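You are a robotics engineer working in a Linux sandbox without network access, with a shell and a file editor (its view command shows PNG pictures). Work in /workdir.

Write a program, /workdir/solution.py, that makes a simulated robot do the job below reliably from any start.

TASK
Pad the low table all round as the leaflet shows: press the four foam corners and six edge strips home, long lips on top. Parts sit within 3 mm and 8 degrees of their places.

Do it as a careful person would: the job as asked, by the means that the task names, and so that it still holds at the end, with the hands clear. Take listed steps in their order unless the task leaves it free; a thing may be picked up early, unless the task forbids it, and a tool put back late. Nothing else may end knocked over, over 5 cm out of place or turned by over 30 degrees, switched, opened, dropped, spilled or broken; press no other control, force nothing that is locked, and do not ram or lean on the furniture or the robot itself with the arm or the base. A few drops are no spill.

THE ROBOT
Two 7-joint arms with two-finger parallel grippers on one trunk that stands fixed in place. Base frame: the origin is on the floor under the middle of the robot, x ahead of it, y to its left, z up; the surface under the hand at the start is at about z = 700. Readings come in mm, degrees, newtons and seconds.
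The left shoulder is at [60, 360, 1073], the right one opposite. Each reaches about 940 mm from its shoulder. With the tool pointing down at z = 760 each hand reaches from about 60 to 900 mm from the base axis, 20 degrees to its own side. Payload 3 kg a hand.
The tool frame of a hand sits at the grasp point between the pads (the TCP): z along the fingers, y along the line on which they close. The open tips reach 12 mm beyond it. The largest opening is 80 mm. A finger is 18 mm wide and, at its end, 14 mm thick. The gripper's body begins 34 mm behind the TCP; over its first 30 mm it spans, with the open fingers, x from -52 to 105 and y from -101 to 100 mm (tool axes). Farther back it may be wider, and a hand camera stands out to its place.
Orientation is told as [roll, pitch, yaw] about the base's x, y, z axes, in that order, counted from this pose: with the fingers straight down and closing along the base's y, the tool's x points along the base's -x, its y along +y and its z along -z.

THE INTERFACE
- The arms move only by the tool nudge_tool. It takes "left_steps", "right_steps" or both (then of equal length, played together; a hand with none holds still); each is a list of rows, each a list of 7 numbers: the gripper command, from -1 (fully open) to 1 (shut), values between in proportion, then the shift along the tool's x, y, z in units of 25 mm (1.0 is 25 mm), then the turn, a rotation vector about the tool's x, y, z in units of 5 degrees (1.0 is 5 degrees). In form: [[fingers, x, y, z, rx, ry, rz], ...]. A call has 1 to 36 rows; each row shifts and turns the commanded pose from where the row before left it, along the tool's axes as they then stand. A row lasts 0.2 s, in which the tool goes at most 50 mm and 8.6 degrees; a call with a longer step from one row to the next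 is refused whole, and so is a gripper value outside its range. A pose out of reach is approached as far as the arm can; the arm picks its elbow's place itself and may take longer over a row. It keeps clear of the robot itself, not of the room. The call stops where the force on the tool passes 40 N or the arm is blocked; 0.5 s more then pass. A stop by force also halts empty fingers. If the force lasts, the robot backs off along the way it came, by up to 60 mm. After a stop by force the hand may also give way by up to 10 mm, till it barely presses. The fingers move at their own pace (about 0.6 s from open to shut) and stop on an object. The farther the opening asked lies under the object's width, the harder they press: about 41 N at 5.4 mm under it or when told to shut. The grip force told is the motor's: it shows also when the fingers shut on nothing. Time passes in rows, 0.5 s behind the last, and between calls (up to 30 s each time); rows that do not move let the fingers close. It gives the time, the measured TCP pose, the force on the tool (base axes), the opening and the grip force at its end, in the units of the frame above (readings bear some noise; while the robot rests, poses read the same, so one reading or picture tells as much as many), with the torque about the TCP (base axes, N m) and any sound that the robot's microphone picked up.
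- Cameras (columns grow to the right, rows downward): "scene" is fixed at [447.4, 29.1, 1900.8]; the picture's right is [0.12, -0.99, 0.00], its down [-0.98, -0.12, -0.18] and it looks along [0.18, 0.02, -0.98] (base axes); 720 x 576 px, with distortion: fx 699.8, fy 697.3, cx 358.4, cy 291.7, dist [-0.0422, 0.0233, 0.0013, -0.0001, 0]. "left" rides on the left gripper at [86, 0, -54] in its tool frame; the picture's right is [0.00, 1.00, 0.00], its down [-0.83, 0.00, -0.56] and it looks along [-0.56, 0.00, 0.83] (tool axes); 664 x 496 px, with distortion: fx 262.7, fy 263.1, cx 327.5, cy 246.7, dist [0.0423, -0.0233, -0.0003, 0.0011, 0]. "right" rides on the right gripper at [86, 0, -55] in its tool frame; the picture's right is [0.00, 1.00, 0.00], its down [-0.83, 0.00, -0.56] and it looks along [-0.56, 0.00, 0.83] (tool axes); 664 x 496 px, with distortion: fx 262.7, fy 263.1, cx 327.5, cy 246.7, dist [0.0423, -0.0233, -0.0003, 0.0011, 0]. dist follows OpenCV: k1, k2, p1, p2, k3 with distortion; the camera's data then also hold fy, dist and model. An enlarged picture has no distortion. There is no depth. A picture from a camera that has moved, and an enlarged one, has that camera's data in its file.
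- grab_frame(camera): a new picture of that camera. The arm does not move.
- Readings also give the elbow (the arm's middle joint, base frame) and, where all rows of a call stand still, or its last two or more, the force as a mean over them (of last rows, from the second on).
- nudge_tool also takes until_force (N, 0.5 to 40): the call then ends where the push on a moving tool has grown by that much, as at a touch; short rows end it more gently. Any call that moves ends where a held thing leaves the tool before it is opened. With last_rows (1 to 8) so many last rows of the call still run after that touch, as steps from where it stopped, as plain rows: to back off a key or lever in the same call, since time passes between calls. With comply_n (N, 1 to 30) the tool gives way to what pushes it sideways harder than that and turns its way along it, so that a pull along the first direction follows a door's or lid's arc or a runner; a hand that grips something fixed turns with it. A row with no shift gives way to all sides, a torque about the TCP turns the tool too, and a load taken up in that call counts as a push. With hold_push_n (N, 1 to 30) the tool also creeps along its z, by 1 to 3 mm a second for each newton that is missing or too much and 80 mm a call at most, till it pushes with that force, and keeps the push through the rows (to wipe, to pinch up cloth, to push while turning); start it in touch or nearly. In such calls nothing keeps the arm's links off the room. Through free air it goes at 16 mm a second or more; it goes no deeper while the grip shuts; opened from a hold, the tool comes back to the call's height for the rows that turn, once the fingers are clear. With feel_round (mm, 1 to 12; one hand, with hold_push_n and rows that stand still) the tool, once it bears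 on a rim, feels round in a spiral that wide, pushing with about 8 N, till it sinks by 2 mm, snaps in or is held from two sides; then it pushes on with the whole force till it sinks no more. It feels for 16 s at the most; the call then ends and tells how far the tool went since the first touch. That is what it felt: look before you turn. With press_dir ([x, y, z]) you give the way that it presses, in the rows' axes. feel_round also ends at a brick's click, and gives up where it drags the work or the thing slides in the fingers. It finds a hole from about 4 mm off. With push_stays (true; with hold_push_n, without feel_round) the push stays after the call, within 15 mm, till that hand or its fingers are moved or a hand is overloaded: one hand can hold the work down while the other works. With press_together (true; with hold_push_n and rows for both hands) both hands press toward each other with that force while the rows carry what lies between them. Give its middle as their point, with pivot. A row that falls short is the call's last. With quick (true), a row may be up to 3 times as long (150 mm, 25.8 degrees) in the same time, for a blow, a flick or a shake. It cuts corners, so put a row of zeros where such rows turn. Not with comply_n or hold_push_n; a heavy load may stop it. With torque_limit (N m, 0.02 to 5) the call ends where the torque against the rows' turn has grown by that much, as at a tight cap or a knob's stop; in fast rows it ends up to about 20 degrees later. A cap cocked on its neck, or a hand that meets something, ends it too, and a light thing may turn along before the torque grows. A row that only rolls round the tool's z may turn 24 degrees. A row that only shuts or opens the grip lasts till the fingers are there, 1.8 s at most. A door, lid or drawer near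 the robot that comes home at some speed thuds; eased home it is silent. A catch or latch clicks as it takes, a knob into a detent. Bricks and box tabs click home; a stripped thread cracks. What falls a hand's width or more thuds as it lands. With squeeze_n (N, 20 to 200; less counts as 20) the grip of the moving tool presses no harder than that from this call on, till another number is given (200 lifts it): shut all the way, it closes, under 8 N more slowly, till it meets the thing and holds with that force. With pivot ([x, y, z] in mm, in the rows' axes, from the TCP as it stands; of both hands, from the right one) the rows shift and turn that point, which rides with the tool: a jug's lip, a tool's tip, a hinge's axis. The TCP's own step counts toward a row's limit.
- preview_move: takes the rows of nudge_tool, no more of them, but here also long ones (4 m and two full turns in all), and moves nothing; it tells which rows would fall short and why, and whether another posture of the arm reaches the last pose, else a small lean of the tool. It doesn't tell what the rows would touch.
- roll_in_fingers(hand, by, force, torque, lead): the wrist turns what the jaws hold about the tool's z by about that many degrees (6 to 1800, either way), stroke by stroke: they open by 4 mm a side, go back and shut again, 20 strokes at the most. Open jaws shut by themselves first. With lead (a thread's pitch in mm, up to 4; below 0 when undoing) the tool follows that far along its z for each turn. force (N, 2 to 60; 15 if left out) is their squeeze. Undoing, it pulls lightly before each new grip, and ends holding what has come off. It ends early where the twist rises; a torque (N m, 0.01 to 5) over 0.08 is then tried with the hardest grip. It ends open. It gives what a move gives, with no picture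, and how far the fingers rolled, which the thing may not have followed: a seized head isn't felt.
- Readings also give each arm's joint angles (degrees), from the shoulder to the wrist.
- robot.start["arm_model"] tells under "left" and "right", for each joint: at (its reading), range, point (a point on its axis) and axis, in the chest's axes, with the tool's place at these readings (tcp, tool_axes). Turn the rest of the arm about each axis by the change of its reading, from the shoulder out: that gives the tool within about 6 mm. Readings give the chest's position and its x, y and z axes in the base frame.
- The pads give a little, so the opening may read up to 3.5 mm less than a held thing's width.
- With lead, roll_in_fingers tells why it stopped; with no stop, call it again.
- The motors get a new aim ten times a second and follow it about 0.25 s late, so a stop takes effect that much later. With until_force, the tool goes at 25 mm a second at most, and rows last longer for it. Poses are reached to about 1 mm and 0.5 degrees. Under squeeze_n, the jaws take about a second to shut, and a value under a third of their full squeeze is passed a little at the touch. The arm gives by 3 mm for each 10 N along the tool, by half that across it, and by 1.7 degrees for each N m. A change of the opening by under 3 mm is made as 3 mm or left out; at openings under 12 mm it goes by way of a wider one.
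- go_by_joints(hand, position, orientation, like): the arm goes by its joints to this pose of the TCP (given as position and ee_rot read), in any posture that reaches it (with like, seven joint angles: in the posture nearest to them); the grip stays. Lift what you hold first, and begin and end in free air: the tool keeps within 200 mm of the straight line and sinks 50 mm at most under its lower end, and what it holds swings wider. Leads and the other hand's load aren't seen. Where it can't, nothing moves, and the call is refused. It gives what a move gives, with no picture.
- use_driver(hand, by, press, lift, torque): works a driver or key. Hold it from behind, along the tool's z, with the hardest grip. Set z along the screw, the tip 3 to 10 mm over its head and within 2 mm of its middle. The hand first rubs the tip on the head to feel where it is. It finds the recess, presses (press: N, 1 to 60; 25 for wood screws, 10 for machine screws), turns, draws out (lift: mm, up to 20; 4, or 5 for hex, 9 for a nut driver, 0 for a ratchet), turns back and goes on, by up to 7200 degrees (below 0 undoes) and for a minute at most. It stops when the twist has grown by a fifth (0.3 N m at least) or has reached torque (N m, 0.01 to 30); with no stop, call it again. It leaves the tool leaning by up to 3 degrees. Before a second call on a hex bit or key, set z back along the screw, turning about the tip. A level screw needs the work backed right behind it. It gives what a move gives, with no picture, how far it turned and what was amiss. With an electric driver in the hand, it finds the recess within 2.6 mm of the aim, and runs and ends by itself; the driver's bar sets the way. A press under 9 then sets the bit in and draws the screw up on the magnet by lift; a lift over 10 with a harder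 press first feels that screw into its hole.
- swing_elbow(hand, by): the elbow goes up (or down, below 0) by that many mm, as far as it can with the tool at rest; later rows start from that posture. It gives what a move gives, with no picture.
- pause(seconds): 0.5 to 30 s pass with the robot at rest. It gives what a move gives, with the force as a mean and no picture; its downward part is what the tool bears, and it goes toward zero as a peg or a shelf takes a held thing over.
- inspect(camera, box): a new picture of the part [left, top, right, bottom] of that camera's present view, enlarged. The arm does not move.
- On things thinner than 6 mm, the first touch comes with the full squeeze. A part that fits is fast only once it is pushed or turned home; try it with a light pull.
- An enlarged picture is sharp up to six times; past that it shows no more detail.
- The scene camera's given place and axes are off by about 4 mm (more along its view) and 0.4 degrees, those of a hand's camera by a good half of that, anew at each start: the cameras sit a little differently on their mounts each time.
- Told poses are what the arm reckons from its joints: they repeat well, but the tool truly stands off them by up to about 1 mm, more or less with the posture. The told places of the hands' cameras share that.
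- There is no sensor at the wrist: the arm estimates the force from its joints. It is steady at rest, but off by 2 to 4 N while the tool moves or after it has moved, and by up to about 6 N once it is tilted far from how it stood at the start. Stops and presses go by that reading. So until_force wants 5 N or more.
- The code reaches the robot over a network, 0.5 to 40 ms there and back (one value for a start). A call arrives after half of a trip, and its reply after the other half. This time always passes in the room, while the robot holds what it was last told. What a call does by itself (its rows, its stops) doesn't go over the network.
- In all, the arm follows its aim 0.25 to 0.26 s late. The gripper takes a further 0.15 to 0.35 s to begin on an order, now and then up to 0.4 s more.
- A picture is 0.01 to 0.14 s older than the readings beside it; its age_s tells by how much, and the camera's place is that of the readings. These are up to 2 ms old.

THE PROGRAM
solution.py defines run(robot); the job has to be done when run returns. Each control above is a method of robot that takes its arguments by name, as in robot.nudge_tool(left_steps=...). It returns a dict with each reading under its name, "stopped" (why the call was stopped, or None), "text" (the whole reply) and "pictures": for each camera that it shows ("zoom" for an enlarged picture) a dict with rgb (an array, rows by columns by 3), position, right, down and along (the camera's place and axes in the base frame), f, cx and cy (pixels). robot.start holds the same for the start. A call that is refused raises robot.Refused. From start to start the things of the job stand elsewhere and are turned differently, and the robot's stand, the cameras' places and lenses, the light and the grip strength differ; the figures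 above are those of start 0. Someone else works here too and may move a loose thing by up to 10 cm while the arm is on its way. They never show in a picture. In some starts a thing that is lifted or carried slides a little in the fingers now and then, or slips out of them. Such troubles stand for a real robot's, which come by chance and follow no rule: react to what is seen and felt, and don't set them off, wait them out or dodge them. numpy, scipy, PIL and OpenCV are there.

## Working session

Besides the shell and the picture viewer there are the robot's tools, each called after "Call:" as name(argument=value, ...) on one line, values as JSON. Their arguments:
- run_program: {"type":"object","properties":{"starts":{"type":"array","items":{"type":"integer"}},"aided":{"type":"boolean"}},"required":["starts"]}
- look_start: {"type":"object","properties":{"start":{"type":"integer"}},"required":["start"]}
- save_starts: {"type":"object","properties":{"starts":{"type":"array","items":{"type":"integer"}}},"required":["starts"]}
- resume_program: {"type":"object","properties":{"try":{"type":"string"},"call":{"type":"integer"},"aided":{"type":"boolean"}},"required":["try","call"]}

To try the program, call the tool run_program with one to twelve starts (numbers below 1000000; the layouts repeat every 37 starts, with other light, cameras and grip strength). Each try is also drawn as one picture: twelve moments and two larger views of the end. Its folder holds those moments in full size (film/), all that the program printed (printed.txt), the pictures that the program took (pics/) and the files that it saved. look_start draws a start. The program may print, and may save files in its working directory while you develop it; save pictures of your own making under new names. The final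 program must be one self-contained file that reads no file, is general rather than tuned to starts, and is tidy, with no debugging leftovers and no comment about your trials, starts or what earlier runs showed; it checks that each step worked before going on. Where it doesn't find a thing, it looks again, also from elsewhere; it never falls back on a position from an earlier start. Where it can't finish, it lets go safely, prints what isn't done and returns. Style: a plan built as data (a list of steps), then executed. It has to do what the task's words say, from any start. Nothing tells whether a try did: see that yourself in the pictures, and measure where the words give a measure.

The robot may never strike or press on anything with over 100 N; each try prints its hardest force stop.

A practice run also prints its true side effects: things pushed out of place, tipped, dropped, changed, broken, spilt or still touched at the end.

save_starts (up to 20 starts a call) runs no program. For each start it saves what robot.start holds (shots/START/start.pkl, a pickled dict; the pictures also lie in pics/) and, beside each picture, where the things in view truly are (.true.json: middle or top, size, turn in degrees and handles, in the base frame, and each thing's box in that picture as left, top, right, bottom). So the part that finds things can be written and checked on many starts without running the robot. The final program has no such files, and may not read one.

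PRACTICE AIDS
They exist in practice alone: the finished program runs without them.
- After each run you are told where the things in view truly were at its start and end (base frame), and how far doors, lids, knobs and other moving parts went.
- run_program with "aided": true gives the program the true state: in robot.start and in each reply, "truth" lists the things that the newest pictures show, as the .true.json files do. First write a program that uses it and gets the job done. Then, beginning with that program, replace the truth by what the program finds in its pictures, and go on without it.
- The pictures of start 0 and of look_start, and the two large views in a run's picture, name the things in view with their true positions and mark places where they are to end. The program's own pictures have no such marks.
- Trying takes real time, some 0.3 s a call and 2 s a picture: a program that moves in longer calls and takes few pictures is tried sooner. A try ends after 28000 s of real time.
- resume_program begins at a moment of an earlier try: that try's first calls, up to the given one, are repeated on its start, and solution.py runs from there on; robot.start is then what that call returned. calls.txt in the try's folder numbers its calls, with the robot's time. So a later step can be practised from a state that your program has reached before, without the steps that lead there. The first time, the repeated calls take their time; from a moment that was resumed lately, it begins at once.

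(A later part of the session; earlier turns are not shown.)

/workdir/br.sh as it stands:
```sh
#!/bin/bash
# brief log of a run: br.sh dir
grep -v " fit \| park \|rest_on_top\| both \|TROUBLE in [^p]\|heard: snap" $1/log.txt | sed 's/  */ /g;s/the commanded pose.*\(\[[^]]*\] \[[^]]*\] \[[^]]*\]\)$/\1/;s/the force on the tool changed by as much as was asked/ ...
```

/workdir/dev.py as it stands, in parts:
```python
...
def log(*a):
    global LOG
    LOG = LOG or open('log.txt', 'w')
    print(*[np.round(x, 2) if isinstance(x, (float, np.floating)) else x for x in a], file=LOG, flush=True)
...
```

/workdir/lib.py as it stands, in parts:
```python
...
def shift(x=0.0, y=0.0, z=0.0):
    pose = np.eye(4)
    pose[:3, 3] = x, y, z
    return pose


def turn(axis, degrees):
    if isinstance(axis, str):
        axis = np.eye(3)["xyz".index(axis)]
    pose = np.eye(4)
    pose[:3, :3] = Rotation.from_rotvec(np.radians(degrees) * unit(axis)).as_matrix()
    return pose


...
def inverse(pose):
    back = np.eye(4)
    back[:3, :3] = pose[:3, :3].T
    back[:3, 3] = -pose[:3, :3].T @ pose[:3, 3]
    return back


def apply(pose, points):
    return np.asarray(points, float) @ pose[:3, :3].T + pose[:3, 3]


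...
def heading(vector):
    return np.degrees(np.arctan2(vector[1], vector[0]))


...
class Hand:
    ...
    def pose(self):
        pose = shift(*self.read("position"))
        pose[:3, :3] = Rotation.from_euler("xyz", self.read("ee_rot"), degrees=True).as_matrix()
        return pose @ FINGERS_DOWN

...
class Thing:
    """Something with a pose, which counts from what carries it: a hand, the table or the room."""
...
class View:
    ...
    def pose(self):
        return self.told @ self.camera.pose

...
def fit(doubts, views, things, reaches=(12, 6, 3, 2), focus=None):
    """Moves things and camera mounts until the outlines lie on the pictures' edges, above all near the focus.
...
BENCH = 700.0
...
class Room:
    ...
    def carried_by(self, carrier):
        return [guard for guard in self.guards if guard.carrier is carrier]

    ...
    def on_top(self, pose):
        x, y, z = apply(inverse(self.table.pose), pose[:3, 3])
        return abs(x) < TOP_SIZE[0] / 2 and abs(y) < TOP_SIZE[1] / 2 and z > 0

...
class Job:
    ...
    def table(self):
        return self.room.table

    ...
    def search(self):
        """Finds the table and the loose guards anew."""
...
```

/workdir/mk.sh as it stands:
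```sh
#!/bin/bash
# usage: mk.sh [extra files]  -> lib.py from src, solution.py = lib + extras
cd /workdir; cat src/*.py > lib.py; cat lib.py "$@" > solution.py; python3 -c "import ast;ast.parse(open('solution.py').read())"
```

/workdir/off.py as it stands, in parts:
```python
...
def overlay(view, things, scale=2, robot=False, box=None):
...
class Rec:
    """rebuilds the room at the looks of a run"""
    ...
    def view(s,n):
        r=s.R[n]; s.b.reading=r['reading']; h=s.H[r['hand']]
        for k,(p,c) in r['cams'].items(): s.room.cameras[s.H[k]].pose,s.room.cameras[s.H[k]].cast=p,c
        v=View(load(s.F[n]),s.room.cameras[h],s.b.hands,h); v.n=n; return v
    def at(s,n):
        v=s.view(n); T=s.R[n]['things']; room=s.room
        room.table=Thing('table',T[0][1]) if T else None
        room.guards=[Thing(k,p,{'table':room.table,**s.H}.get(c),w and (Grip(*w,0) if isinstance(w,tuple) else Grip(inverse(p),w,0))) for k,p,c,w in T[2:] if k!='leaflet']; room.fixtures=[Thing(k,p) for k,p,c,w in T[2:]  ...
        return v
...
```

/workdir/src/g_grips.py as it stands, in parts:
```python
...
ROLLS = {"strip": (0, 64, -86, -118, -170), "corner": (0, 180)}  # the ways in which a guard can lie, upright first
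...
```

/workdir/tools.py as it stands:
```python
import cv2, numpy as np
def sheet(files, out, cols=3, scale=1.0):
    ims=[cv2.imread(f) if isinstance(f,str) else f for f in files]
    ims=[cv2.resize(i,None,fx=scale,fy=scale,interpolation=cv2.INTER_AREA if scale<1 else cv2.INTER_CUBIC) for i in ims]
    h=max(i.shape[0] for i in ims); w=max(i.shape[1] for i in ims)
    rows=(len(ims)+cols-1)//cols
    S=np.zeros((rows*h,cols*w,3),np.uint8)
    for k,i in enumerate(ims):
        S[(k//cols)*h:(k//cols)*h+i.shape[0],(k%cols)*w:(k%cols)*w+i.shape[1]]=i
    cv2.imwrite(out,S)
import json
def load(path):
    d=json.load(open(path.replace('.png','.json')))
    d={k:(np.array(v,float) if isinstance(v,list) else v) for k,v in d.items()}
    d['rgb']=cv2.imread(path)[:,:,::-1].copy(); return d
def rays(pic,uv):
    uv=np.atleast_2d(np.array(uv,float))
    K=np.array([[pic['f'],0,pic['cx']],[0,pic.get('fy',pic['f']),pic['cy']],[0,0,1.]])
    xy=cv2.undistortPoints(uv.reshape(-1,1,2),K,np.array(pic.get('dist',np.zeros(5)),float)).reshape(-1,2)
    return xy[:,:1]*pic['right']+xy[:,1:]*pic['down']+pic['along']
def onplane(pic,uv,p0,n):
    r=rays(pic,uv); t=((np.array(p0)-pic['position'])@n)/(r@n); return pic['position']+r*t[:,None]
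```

```bash
cd /workdir; grep -n "put_table_back" -A22 runs/039_start25/log.txt | cut -c1-220 | head -70; cat t12.py; cat off.py | head -60
```

```text
229:#722 t=905 put_table_back
230-#722 t=905 carry_table 
231-  #726 fit table None ok 0.75 470 moved [ 0.5  0.1 -0.  -0.3 -0.2  0.1] err [0.8 0.5 1.5] dyaw -0.4 tilt 0.1/0 
232-  #729 both [-5.1 10.2  1.1] [ 2.9 -5.3  0.9] err [ 0.2 -0.3  1.5] dyaw -0.4 tilt 0.1/0
233-  #730 both [-3.9  6.9 -7.8] [ 4.  -6.7 -7.4] err [ -0.    1.1 -49.5] dyaw -0.4 tilt 0.1/0
234-  #731 both [-6.9  8.  -5.3] [ 6.7 -6.7 -6.7] err [-19.4 -28.1 -49.5] dyaw -12.4 tilt 0.1/0
235-  #732 both [-0.7  1.2  0.6] [-0.8  0.5  0. ] err [32.3 25.   1.6] dyaw 13.3 tilt 0.4/0
236-  #733 both [-0.3  0.7  0.2] [-0.4  0.   0.1] err [32.3 25.   1.6] dyaw 13.3 tilt 0.4/0
237-  #734 both [-4.9  5.7 -7.1] [ 4.9 -4.7 -7.1] err [  33.4   27.1 -112.5] dyaw 13.3 tilt 0.4/1
238-  #736 fit table None FAIL 0.01 10 moved [0. 0. 0. 0. 0. 0.] err [  33.4   27.1 -112.5] dyaw 13.3 tilt 0.4/1 
239-  TROUBLE in carry_table the table is not where it was set down
240:  TROUBLE in put_table_back the table is not where it was set down
241-#736 t=934 recover
242-#736 t=934 search
243-    #737 stopped in row 6 (left hand): the force on the tool passed its limit at 46 N (the readings are from after the  ['heard: thud'] [0.1, 0.5, -0.7] [-0.4, -0.2, -1.8]
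244-  TROUBLE in search stopped in row 6 (left hand): the force on the tool passed its limit at 46 N (the readings are from after the stop); the commanded pose is now the mea
245-  TROUBLE in recover stopped in row 6 (left hand): the force on the tool passed its limit at 46 N (the readings are from after the stop); the commanded pose is now the mea
246-#737 t=938 recover
247-#737 t=938 search
248-  #741 fit table None FAIL 0.07 47 moved [0. 0. 0. 0. 0. 0.] err [-13.9  44.    1.3] dyaw 22.3 tilt 0.4/0 
249-  #741 fit table None ok 0.88 574 moved [13.8  7.6 -0.2  0.5  0.1  1.2] err [-0.9  1.4  1.3] dyaw -0.2 tilt 0.5/0 
250:#741 t=946 put_table_back
251-#741 t=946 withdraw
252-#741 t=946 park left
253-#742 t=951 park right
from off import *
import time,sys
seats=leaflet(); print([len(s.blocks) for s in seats])
for s in map(int,sys.argv[1:]):
    tb,G,b=layout(s); t0=time.time(); p0=tb.pose
    F=[Thing('leaflet',shift(G[4].pose[0,3]+80,G[0].pose[1,3]-335,715))]
    tb.pose=best_work_place(b.hands,seats,G,tb,F,[(lambda o:o*(abs(o)>25))(0.4*(G[7].pose[1,3]+G[9].pose[1,3])-tb.pose[1,3])]); t1=time.time()
    out=[]
    for k,seat in enumerate(seats):
        T=[tb,Thing('legs',shift(),tb)]+F+[Thing(x.kind,x.pose,tb) for x in seats[:k]]
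        P={(h,g):rate_pick(h,g,T) for h in b.hands for g in G}; Pn={(h,g):rate_pick(h,g,T+G) for h in b.hands for g in G if g.kind==seat.kind}
        c,h,g,grip,rel=share_out(b.hands,seats[k:],G,tb,F,lambda se,h,g:(Pn if se is seat else P)[h,g])[0]
        if c>100: out.append('FAIL'); break
        G.remove(g)
        if rel: out.append(f'RELAY:{c:.1f}'); continue
        work=[seat.at(tb,o,u)@grip.pose for o,u in((0,0),(40,0),(40,80))]
        ch=rate_blocks(b.other(h),seat.blocks,h.arm.reach(work)[0],tb,T).max(0).min()
        out.append(f'{h.name[0]}{GRIPS[seat.kind].index(grip)}:{c:.1f}/{ch:.1f}')
    print(s,p0[:2,3],round(heading(p0[:,0])),'move',np.round((tb.pose-p0)[:2,3]),round(wrap(heading(tb.pose[:,0])-heading(p0[:,0]))),' '.join(out),round(t1-t0),round(time.time()-t1),flush=True)
"""offline helpers"""
import json
import glob, pickle
from lib import *
from tools import sheet, load
exec(open('dev.py').read())
class FakeRobot:
    def __init__(s, start): s.start = start
def views_of(run, start=36):
    S = pickle.load(open(f'{run}/shots.pkl', 'rb'))
    files = [f for f in sorted(glob.glob(f'{run}/pics/*.png')) if 'zoom' not in f][3:]
    b = Body(FakeRobot(pickle.load(open(f'shots/{start}/start.pkl', 'rb'))))
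    cams = {n: Camera() for n in ('left', 'right', 'scene')}
    for s, f in zip(S, files):
        b.reading = s['reading']; owner = {h.name: h for h in b.hands}.get(s['cam'])
        s['view'] = View(load(f), cams[s['cam']], b.hands, owner); s['hand'] = owner
    return S, b, cams
def overlay(view, things, scale=2, robot=False, box=None):
    im = cv2.resize(np.clip(view.rgb[:, :, ::-1] * 1.3, 0, 255).astype('u1'), None, fx=scale, fy=scale, interpolation=cv2.INTER_CUBIC)
    if robot:
        g = np.mgrid[0:view.size[1], 0:view.size[0]][::-1].reshape(2, -1).T
        m = np.isfinite(view.robot_depth(view.rays(g))).reshape(view.size[::-1]).astype('u1')
        cv2.drawContours(im, [c * scale for c in cv2.findContours(m, cv2.RETR_LIST, cv2.CHAIN_APPROX_NONE)[0]], -1, (255, 255, 0), 1)
    for t in things:
        if not t.colour: continue
        pts, across = view.outline(t, things)
        if not len(pts): continue
        px = view.pixels(apply(view.frame_of(t), pts)); off, found = view.find_edges(px, across, t.colour, 3)
        for p, o, f in zip(px, off, found):
            cv2.circle(im, tuple(((p + .5) * scale * 16 - 8).astype(int)), 20, (0, 255, 0) if f and abs(o) < 1.2 else (0, 160, 255) if f else (0, 0, 255), -1, cv2.LINE_AA, 4)
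    if box: im = im[box[1] * scale:box[3] * scale, box[0] * scale:box[2] * scale]
    return im
def show6(p): 
    t = untwist(p); return np.r_[t[:3], np.degrees(t[3:])]
def layout(s):
    T={}
    for f in glob.glob(f'shots/{s}/pics/*.true.json'):
        for t in json.load(open(f))['things']: T[(t['name'],tuple(t['centre']))]=t
    T=list(T.values()); tt=near(T,'table',[600,0])
    st=np.array([t['centre'] for t in T if 'strip' in t['name']]); x0=st[:,0].min(); yl=st[:,1].max()
    G=[Thing('strip',shift(x0+72*k,y,732)) for k in range(3) for y in (yl,yl-670)]
    G+=[Thing('corner',shift(x0-94,yl+dy,732)@turn('z',135)) for dy in (-60,34,-621,-719)]
    return Thing('table',true_table(tt)),G,Body(FakeRobot(pickle.load(open(f'shots/{s}/start.pkl','rb'))))
class Rec:
    """rebuilds the room at the looks of a run"""
    def __init__(s, run):
        s.run=run; s.R={r['n']:r for r in pickle.load(open(f'{run}/rec.pkl','rb'))}
        s.b=Body(FakeRobot(next(iter(s.R.values()))['reading'])); s.room=Room(s.b); s.H={h.name:h for h in s.b.hands}
        s.F=dict(zip(s.R,sorted([f for f in glob.glob(f'{run}/pics/*.png') if 'zoom' not in f and not f.split('/')[-1].startswith('000')],key=lambda f:int(f.split('/')[-1].split('_')[0]))[-len(s.R):]))
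    def view(s,n):
        r=s.R[n]; s.b.reading=r['reading']; h=s.H[r['hand']]
        for k,(p,c) in r['cams'].items(): s.room.cameras[s.H[k]].pose,s.room.cameras[s.H[k]].cast=p,c
        v=View(load(s.F[n]),s.room.cameras[h],s.b.hands,h); v.n=n; return v
    def at(s,n):
        v=s.view(n); T=s.R[n]['things']; room=s.room
        room.table=Thing('table',T[0][1]) if T else None
        room.guards=[Thing(k,p,{'table':room.table,**s.H}.get(c),w and (Grip(*w,0) if isinstance(w,tuple) else Grip(inverse(p),w,0))) for k,p,c,w in T[2:] if k!='leaflet']; room.fixtures=[Thing(k,p) for k,p,c,w in T[2:] if k=='leaflet']
        return v
    def guard(s,p): return min(s.room.guards,key=lambda g:np.linalg.norm(g.place[:len(p),3]-p))
    def held(s): return [g for g in s.room.guards if isinstance(g.carrier,Hand)][0]
```

```bash
cd /workdir; ls runs/039_start25; sed -n 728,738p runs/039_start25/calls.txt | cut -c1-330; grep -n "carry_table" -A9 runs/039_start25/log.txt | head -12 | cut -c1-200; for r in runs/039_*; do grep -A9 "put_table_back" $r/log.txt | grep " both " | sed -n 3,4p | cut -c1-120; done
```

```text
calls.txt
film
film.png
log.txt
pics
printed.txt
rec.pkl
solution.py
728 919.9 s nudge_tool
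729 922.1 s nudge_tool
730 925.0 s nudge_tool
731 927.5 s nudge_tool
732 931.8 s nudge_tool
733 932.7 s nudge_tool
734 934.4 s nudge_tool
735 934.5 s grab_frame
736 934.5 s grab_frame
737 937.6 s nudge_tool
738 940.6 s nudge_tool
8:#10 t=20 carry_table 
9-  #14 fit table None ok 0.69 358 moved [-0.2 -2.9 -0.4 -0.4  0.   0. ] err [-0.4 -2.4  1.1] dyaw -0.6 tilt 0.1/0 
10-  #17 both [ 6.4  8.3 -3.5] [-7.3 -8.3 -0.6] err [ 0.1 -3.3  1.1] dyaw -0.6 tilt 0.1/0
11-  #18 both [ 7.   8.7 -7.3] [-5.7 -6.5 -6.2] err [  0.6  -4.  -49.9] dyaw -0.6 tilt 0.1/0
12-  #19 both [10.4  7.5 -5.1] [-8.2 -5.8 -5.5] err [ 79.9  40.5 -49.8] dyaw 23.4 tilt 0.1/1
13-  #20 both [-0.1  1.6  1. ] [-1.2  1.7  0.8] err [-0.2 -5.6  1.5] dyaw 0.4 tilt 0.3/1
14-  #21 both [-0.3  2.2  0.2] [1.5 0.3 1.1] err [-0.8 -6.4  1.5] dyaw 0.4 tilt 0.3/0
15-  #22 both [ 0.1  0.4 -0.2] [-0.2  0.8  1.7] err [-0.8 -6.4  1.5] dyaw 0.4 tilt 0.3/0
16-  #24 fit table None ok 0.78 481 moved [ 0.5  5.2 -0.7 -0.5 -0.1 -0.3] err [-0.1 -1.8  0.8] dyaw 0.1 tilt 0.2/0 
17-#24 t=77 pad one corner of the first long side
--
230:#722 t=905 carry_table 
  #726 both [-1.2  5.8 -6. ] [ 1.7 -7.2 -5.5] err [ -56.9 -155.5  -35.9] dyaw 14.1 tilt 5.0/5
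  #727 both [-1.8 -1.3  8.3] [ 1.4 -0.6  1.2] err [-0.1  2.  -6.8] dyaw 1.1 tilt 5.0/0
  #731 both [-6.9  8.  -5.3] [ 6.7 -6.7 -6.7] err [-19.4 -28.1 -49.5] dyaw -12.4 tilt 0.1/0
  #732 both [-0.7  1.2  0.6] [-0.8  0.5  0. ] err [32.3 25.   1.6] dyaw 13.3 tilt 0.4/0
  #764 both [-1.9  8.8 -6.3] [ -2.9 -10.6  -6.1] err [  0.4  86.9 -43.9] dyaw 12.6 tilt 5.9/6
  #765 both [-3.6 -0.5 11. ] [-1.9 -3.6  2.8] err [-3.1 -5.4 -0.8] dyaw 1.3 tilt 6.2/0
  #861 both [-0.1  5.2 -5.4] [ 0.2 -5.4 -7.9] err [-102.5   12.2  -44.9] dyaw 25.5 tilt 3.1/3
  #862 both [1.  0.8 1.1] [-1.6  2.4  0.9] err [ 3.3  1.1 -6.9] dyaw 0.8 tilt 3.3/0
  #724 both [ 1.8  5.9 -5.2] [-0.1 -5.6 -5.4] err [ -8.4 159.6 -35. ] dyaw -0.6 tilt 6.2/6
  #725 both [2.  0.8 1.7] [-1.1 -1.3  8.7] err [ 4.2 -2.7 -7.1] dyaw -1.1 tilt 6.4/0
```

```bash
cd /workdir; cat > t50.py <<'E'
from off import *
np.set_printoptions(precision=1,suppress=True)
R=Rec('runs/039_start25')
for n in R.R:
    if n>720:
        r=R.R[n]; t=[t for t in r['reading']['truth'] if t['name']=='low table' or 'table' in t['name']]
        print(n,r['hand'],r['reading']['left_position'],r['reading']['left_ee_rot'],r['reading']['right_position'],r['reading']['right_ee_rot'],[(x['centre'],x['yaw']) for x in t][:1], r['things'][0][1][:3,3],heading(r['things'][0][1][:,0]))
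print(r['home'][:3,3],heading(r['home'][:,0]))
v=R.at(735); w=R.view(736)
cv2.imwrite('pics/a.png',np.hstack([overlay(v,R.room.things,1),overlay(w,R.room.things,1)]))
E
python3 t50.py
```

```text
721 right [651.4, 203.2, 946.2] [-19.5, -0.9, -55.4] [417.7, 45.4, 935.8] [-0.4, 5.2, 33.8] [([585.0, 73.0, 788.0], 124.0)] [587.7  73.6 857.7] -55.771683302363684
722 left [651.4, 203.2, 946.2] [-19.5, -0.9, -55.4] [417.7, 45.4, 935.8] [-0.4, 5.2, 33.8] [([585.0, 73.0, 788.0], 124.0)] [587.7  73.6 857.7] -55.771683302363684
725 left [457.2, 266.2, 913.4] [0.4, -24.6, -56.8] [712.3, -119.9, 909.3] [-0.4, -25.5, 123.4] [([585.0, 73.0, 788.0], 124.0)] [585.6  73.  856.8] -56.516089233379354
726 right [457.2, 266.2, 913.4] [0.4, -24.6, -56.8] [712.3, -119.9, 909.3] [-0.4, -25.5, 123.4] [([585.0, 73.0, 788.0], 124.0)] [585.6  73.  856.8] -56.516089233379354
735 left [466.8, 220.7, 954.1] [0.1, -24.4, -43.6] [768.8, -78.0, 951.0] [-0.3, -24.9, 135.5] [([618.0, 70.0, 902.0], 136.0)] [660.5  76.6 856.8] -30.689002977361366
736 right [466.8, 220.7, 954.1] [0.1, -24.4, -43.6] [768.8, -78.0, 951.0] [-0.3, -24.9, 135.5] [([618.0, 70.0, 902.0], 136.0)] [660.5  76.6 856.8] -30.689002977361366
740 left [654.1, 351.8, 1136.4] [0.1, 23.7, 1.3] [657.0, -350.7, 1135.6] [0.4, 23.9, 0.2] [([650.0, 32.0, 788.0], 127.0)] [660.5  76.6 856.8] -30.689002977361366
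741 right [654.1, 351.8, 1136.4] [0.1, 23.7, 1.3] [657.0, -350.7, 1135.6] [0.4, 23.9, 0.2] [([650.0, 32.0, 788.0], 127.0)] [660.5  76.6 856.8] -30.689002977361366
[660.5  76.6 856.4] -30.689002977361373
```

```bash
cd /workdir; cat t41.py; W=170 ./br.sh runs/039_start24 | grep -n "TROUBLE\|examine False\|set_down\|hand_over\|RELAY" | cut -c1-170 | head -40; ls runs | wc -l
```

```text
from off import *
import sys,re
np.set_printoptions(precision=1,suppress=True,linewidth=200)
for d in sys.argv[1:]:
    R=None; last=None
    for l in open(f'runs/{d}/log.txt'):
        m=re.search(r'#(\d+) choose \w+ \[(.*?)\]',l)
        if m: n0=int(m.group(1)); p0=np.array(m.group(2).split(),float)
        m=re.search(r'#(\d+) examine .* tilt [\d.]+/(\d+)',l)
        if m and abs(int(m.group(2))-90)>8:
            R=R or Rec('runs/'+d); ns=[n for n in R.R if n0<n<=int(m.group(1))]
            views=[R.at(n) for n in ns]; room=R.room
            g=min(room.carried_by(None),key=lambda g:np.linalg.norm(g.pose[:3,3]-p0))
            T=min([t for t in R.R[ns[-1]]['reading']['truth'] if 'foam' in t['name']],key=lambda t:np.linalg.norm(t['centre']-p0))
            if last is not None and np.linalg.norm(last-np.array(T['centre']))<1 and cnt>=2: continue
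            cnt=cnt+1 if last is not None and np.linalg.norm(last-np.array(T['centre']))<1 else 1; last=np.array(T['centre'])
            out=[d[9:],ns,T['tilt']]
            for vs in ([[views[0]],[views[1]],views] if len(views)>1 else [views]):
                f=room.identify(g.kind,g.pose,vs,instead_of=g)
                out.append('|')
                if f: out+=[f'{np.degrees(np.arccos(f[0][1].pose[2,0])):.0f}',f'{f[0][0]:.2f}/{f[1][0] if len(f)>1 else 0:.2f}',f'e{np.linalg.norm(f[0][1].pose[:3,3]-T["centre"]):.0f}']
            print(*out,flush=True)
51: TROUBLE in push_on stopped in row 3 (right hand): the held thing left the tool; the commanded pose is now the measured one
54: TROUBLE in press the strip has come off the edge
55: TROUBLE in pad the strip has come off the edge
67: TROUBLE in pad the strip is not where it was
86: TROUBLE in press the strip has come off the edge
87: TROUBLE in pad the strip has come off the edge
95: #726 examine False err [-2.6 -3. 3.2] dyaw -0.3 tilt 62.8/152 0.59 0.54 0.66 0.79 0.64 0.68 0.32 0.54
96: #726 choose left [775.7 -14. 735.9] grip 146 RELAY
98: TROUBLE in pad the strip is not in the fingers
103: #759 examine False err [ 18.4 -12.8 -0.4] dyaw -0.2 tilt 86.5/152 0.56 0.48 0.65 0.77 0.65 0.67 0.33 0.52
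104: #759 choose left [599.8 119. 732.3] grip 187 RELAY
105: #765 examine False err [ 3.1 0.1 -0.1] dyaw 0.2 tilt 87.4/176 0.64 0.67 0.7 0.62 0.77 0.69 0.61 0.72
106: #765 choose left [601.2 117.7 735.1] grip 246 RELAY
108:#786 t=1079 set_down 
109:#786 t=1079 hand_over 
112: #824 examine False err [ 2.6 -1.1 2.3] dyaw 0.9 tilt 63.8/151 0.16 0.2 0.19 0.2 0.53 0.24 0.61 0.21
113: #824 choose left [ 495.8 -167.1 863.8] grip 156 RELAY
114: #829 examine False err [ 6.1 2.5 -8.4] dyaw -0.6 tilt 168.6/151 0.82 0.81 0.8 0.77 0.81 0.86 0.88 0.82
115: #829 choose right [ 497.4 -166.8 874.5] grip 366 RELAY
117:#852 t=1208 set_down 
118:#852 t=1208 hand_over 
120: #890 examine False err [ 0.1 -0.2 2.3] dyaw -0.3 tilt 64.4/25 0.86 0.86 0.92 0.99 0.77 0.79 0.72 0.78
121: #890 choose right [ 577.9 -187.9 865. ] grip 156 RELAY
124:#908 t=1309 set_down 
125:#908 t=1309 hand_over 
132: #1008 choose left [778.8 -6.9 751.5] grip 236 RELAY
134: TROUBLE in pad the strip is not in the fingers
139: #1041 examine False err [ 5.1 8.1 -15.6] dyaw -0.7 tilt 168.0/152 0.63 0.76 0.75 0.71 0.68 0.77 0.19 0.71
140: #1041 choose left [778.3 -9.9 748.4] grip 377 RELAY
142: TROUBLE in pad the strip is not in the fingers
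147: #1075 examine False err [ 4.3 7.3 -18. ] dyaw -0.1 tilt 167.7/152 0.82 0.78 0.82 0.7 0.67 0.73 0.65 0.75
148: #1075 choose left [782.8 -11. 750.6] grip 377 RELAY
150: TROUBLE in pad the strip is not in the fingers
155: #1106 examine False err [ 0.6 -10.4 -21.2] dyaw -0.2 tilt 166.6/152 0.63 0.78 0.63 0.7 0.67 0.65 0.4 0.48
156: #1106 choose left [784. -8.2 752.9] grip 326 RELAY
157: #1111 examine False err [ 23.7 -14.1 0. ] dyaw -0.1 tilt 86.0/152 0.54 0.48 0.63 0.56 0.6 0.65 0.52 0.75
158: #1111 choose left [786.8 -7.3 756.9] grip 236 RELAY
160: TROUBLE in pad the strip is not in the fingers
166: #1146 examine False err [ 6.4 7.2 -13.9] dyaw -0.4 tilt 168.9/152 0.68 0.79 0.8 0.72 0.61 0.77 0.73 0.64
167: #1146 choose left [783.9 -11.3 746.9] grip 377 RELAY
106
```

```bash
cd /workdir; cp -r src src_040; cat > t51.py <<'E'
from off import *
import sys,re,os
np.set_printoptions(precision=1,suppress=True,linewidth=200)
def ident(room,kind,pose,views,g,ground,doubt,reaches):
    others=[t for t in room.things if t is not g]
    p=pose[:3,3].copy()
    if ground:
        if room.on_top(pose):
            q=apply(inverse(room.table.pose),p); q[2]=23; p=apply(room.table.pose,q)
        else: p[2]=BENCH+8+17
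    level=shift(*p)@turn('z',heading(pose[:,1])-90); F=[]
    for roll,yaw in itertools.product(ROLLS[kind],(0,180)):
        x=Thing(kind,level@turn('z',yaw)@turn('y',roll))
        s,c=fit({x:doubt},views,others+[x],reaches)
        if s>0.62 and c>=25: F.append((s,x))
    return sorted(F,key=lambda e:-e[0])
V=[(0,(12,12,12,4,4,12),(8,4,2)),(1,(12,12,12,4,4,12),(8,4,2)),(1,(12,12,12,4,4,12),(16,8,4,2)),(1,(10,10,8,8,4,12),(16,8,4,2,2))]
tot=np.zeros(len(V)); N=0
for d in sys.argv[1:]:
    R=None; last=None
    for l in open(f'{d}/log.txt'):
        m=re.search(r'#(\d+) choose \w+ \[(.*?)\]',l)
        if m: n0=int(m.group(1)); p0=np.array(m.group(2).split(),float)
        m=re.search(r'#(\d+) examine .* tilt [\d.]+/(\d+)',l)
        if m and abs(int(m.group(2))-90)>8:
            R=R or Rec(d); ns=[n for n in R.R if n0<n<=int(m.group(1))]
            if not ns: continue
            views=[R.at(n) for n in ns]; room=R.room
            g=min(room.carried_by(None),key=lambda g:np.linalg.norm(g.pose[:3,3]-p0))
            T=min([t for t in R.R[ns[-1]]['reading']['truth'] if 'foam' in t['name']],key=lambda t:np.linalg.norm(t['centre']-p0))
            if last is not None and np.linalg.norm(last-np.array(T['centre']))<1 and cnt>=2: continue
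            cnt=cnt+1 if last is not None and np.linalg.norm(last-np.array(T['centre']))<1 else 1; last=np.array(T['centre'])
            out=[d[5:],ns[0],g.kind[0],T['tilt'],T['centre'][2]]; N+=1
            for k,v in enumerate(V):
                f=sorted([x for w in views for x in ident(room,g.kind,g.pose,[w],g,*v)],key=lambda e:-e[0])
                out.append('|')
                if f:
                    t=180-np.degrees(np.arccos(f[0][1].pose[2,0])); e=np.linalg.norm(f[0][1].pose[:3,3]-T["centre"])
                    out+=[f'{t:.0f}',f'{f[0][0]:.2f}',f'e{e:.0f}']; tot[k]+= e<7 and (abs(t-T['tilt'])<10 or g.kind=='corner')
            print(*out,flush=True)
print(N,tot)
E
./mk.sh; timeout 550 python3 t51.py runs/039_* runs/038* runs/037* runs/036* 2>&1 | tail -40
```

```text
039_start24 724 s 152 732.0 | 152 0.95 e3 | 152 0.95 e3 | 152 0.95 e3 | 152 0.95 e3
039_start24 729 s 152 732.0 | 152 0.95 e3 | 151 0.95 e5 | 152 0.95 e3 | 151 0.95 e5
039_start24 757 s 152 732.0 | 151 0.93 e5 | 151 0.94 e5 | 152 0.93 e3 | 152 0.95 e3
039_start24 763 s 176 732.0 | 177 0.77 e3 | 177 0.76 e3 | 178 0.80 e3 | 177 0.78 e3
039_start24 768 s 176 732.0 | 177 0.82 e3 | 99 0.82 e3 | 177 0.82 e3 | 154 0.81 e20
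039_start24 822 s 151 865.0 | 151 0.94 e15 | 151 0.94 e15 | 172 0.96 e29 | 151 0.96 e13
039_start24 827 s 151 865.0 | 153 0.93 e8 | 101 0.94 e11 | 153 0.94 e8 | 102 0.94 e11
039_start24 888 s 25 864.0 | 26 0.99 e2 | 26 0.99 e2 | 26 1.00 e2 | 25 1.00 e3
039_start24 895 s 25 864.0 | 26 1.00 e2 | 25 1.00 e2 | 25 1.00 e2 | 25 1.00 e3
039_start24 1011 s 152 732.0 | 153 0.99 e6 | 151 0.92 e5 | 152 1.00 e4 | 152 0.98 e4
039_start24 1039 s 152 732.0 | 152 0.99 e3 | 152 0.99 e3 | 152 0.99 e3 | 152 0.99 e3
039_start24 1073 s 152 732.0 | 152 1.00 e3 | 152 1.00 e3 | 152 1.00 e3 | 151 1.00 e2
039_start24 1078 s 152 732.0 | 153 1.00 e3 | 152 1.00 e2 | 152 1.00 e2 | 152 1.00 e1
039_start24 1104 s 152 732.0 | 152 1.00 e3 | 152 1.00 e3 | 152 1.00 e3 | 152 1.00 e3
039_start24 1109 s 152 732.0 | 153 0.99 e3 | 152 1.00 e2 | 152 0.98 e2 | 152 0.99 e2
039_start26 780 s 175 874.0 | 176 0.95 e4 | 176 0.94 e5 | 176 0.94 e5 | 99 0.97 e3
039_start26 834 s 26 726.0 | 26 1.00 e2 | 26 1.00 e2 | 26 1.00 e2 | 26 1.00 e2
039_start26 837 s 26 726.0 | 26 1.00 e2 | 26 1.00 e2 | 26 1.00 e2 | 26 1.00 e1
039_start27 410 c 78 728.0 | 84 0.84 e2 | 84 0.83 e2 | 84 0.85 e2 | 84 0.83 e3
039_start27 413 c 78 728.0 | 86 0.65 e4 | 86 0.65 e4 | 86 0.66 e4 | 83 0.85 e3
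039_start31 644 s 26 726.0 | 26 0.98 e1 | 26 0.97 e1 | 26 0.98 e1 | 26 0.98 e1
039_start31 735 s 26 726.0 | 26 0.99 e1 | 26 0.99 e1 | 26 0.99 e1 | 26 0.99 e1
22 [20. 19. 20. 18.]
```

```bash
cd /workdir; cat t40.py; python3 t40.py 039 | tail -40 | cut -c1-200
```

```text
import re,glob,sys,numpy as np
rows=[]
for d in sorted(glob.glob(f'runs/{sys.argv[1]}_start*')):
    kind=None; rest=None; g=None
    for l in open(d+'/log.txt'):
        m=re.search(r't=\d+ pad .*?(corner|strip)',l)
        if m: kind=m.group(1)
        m=re.search(r'gap (-?[\d.]+)',l)
        if m: g=float(m.group(1))
        m=re.search(r'rest_on_top dz (-?[\d.]+) \[(.*)\]',l)
        if m: rest=float(m.group(1)),float(m.group(2).split()[2])
        m=re.search(r'#(\d+) push_home (\w+).*curve (.*)',l)
        if m and rest:
            pk=max([int(re.split('[:/]',x)[1]) for x in m.group(3).split()]+[0])
            rows.append((kind,rest[0],rest[1],g,m.group(2)[0],pk,d[14:],m.group(1))); rest=None
for k in ('corner','strip'):
    print(k); 
    print(' | '.join(f'{r[1]:.1f} {r[2]:.0f}N g{r[3]:.0f} {r[4]}{r[5]}' for r in sorted([r for r in rows if r[0]==k],key=lambda r:r[1])))
corner
-5.7 -0N g0 T7 | -4.8 1N g2 T7 | -4.8 1N g-2 T17 | -4.5 2N g2 T9 | -3.2 6N g4 T21 | -2.9 4N g6 T11 | -2.8 5N g4 T8 | -2.5 4N g3 T12 | -2.2 6N g5 T10 | -2.0 6N g3 T6 | -1.9 4N g2 T6 | -1.9 5N g2 T5 | -
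strip
-4.1 2N g6 T28 | -4.0 4N g4 T19 | -3.7 4N g2 T10 | -3.6 4N g4 T19 | -3.4 3N g2 T10 | -3.4 3N g2 T4 | -3.4 4N g2 T5 | -3.2 5N g2 T22 | -2.6 5N g3 T7 | -2.6 4N g3 T20 | -2.6 5N g3 T6 | -2.4 6N g2 T10 | 
```

```bash
cd /workdir; python3 t40.py 039 | tail -1 | tr '|' '\n' | awk '{g=substr($3,2); s=substr($4,1,1); n[g]++; if(s=="F")f[g]++; pk[g]=pk[g]" "$4"("$1")"} END{for(k in n) print k, n[k], f[k]+0, pk[k]}' | sort -n | cut -c1-260; grep -n "#6[67][0-9] " runs/039_start24/log.txt | cut -c1-210 | head -16
```

```text
-2 2 0  T23(1.1) T6(1.3)
-1 4 0  T7(-0.7) T5(-0.3) T10(-0.0) T3(0.3)
-0 2 0  T9(0.1) T9(0.1)
0 8 1  F13(-1.9) T8(-1.6) T4(-1.5) T7(-0.1) T5(-0.0) T9(0.1) T5(0.4) T10(0.8)
1 10 0  T4(-2.1) T11(-1.4) T9(-1.3) T16(-1.0) T9(-0.9) T9(-0.9) T9(0.0) T5(0.6) T7(0.6) T8(1.1)
2 22 0  T10(-3.7) T10(-3.4) T4(-3.4) T5(-3.4) T22(-3.2) T10(-2.4) T5(-2.1) T8(-2.0) T8(-1.9) T8(-1.8) T5(-1.6) T8(-1.4) T8(-1.4) T9(-1.3) T10(-1.1) T11(-1.1) T11(-1.0) T6(-0.8) T8(-0.8) T8(-0.7) T12(-0.7) T9(0.1)
3 10 0  T7(-2.6) T20(-2.6) T6(-2.6) T8(-2.2) T9(-2.0) T24(-1.8) T7(-1.8) T10(-1.4) T7(-0.8) T7(0.3)
4 2 0  T19(-4.0) T19(-3.6)
5 1 1  F0(7.2)
6 1 0  T28(-4.1)
227:  #663 fit strip left ok 0.84 104 moved [-0.2 -0.2 -0.1  0.   1.4  0. ] err [1.  0.5 0.1] dyaw -0.3 tilt 3.9/94 open 22.4 15.3N gap 7.0
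228:  #663 fit table None ok 0.70 82 moved [ 1.  -0.5 -0.7 -0.3 -0.1  0.1] err [3.2 0.7 1.4] dyaw 0.2 tilt 3.2/3 
229:  #669 fit strip left ok 0.92 118 moved [-0.6 -1.1 -0.2 -1.2 -7.7 -0.1] err [-0.1  0.3  2. ] dyaw -0.1 tilt 7.9/98 open 33.9 22.2N gap 5.2
230:  #669 fit table None ok 0.70 99 moved [ 0.2 -0.3 -0.1 -0.2 -0.  -0. ] err [3.4 0.2 1.3] dyaw 0.2 tilt 3.3/3 
231:  #675 fit strip left ok 0.90 114 moved [ 0.   0.5 -0.3  3.1  0.6  1.4] err [-0.4  0.3  1.7] dyaw -0.2 tilt 6.8/91 open 33.6 20.9N gap 5.2
232:  #675 fit table None ok 0.63 101 moved [-0.  -0.2  0.  -0.2 -0.   0. ] err [3.4 0.8 1.3] dyaw 0.2 tilt 3.3/3 
233:    #676 stopped in row 5 (left hand): the force on the tool changed by as much as was asked; the commanded pose now li [] [0.3, 3.8, 6.5] [-1.2, -2.4, 0.4]
```

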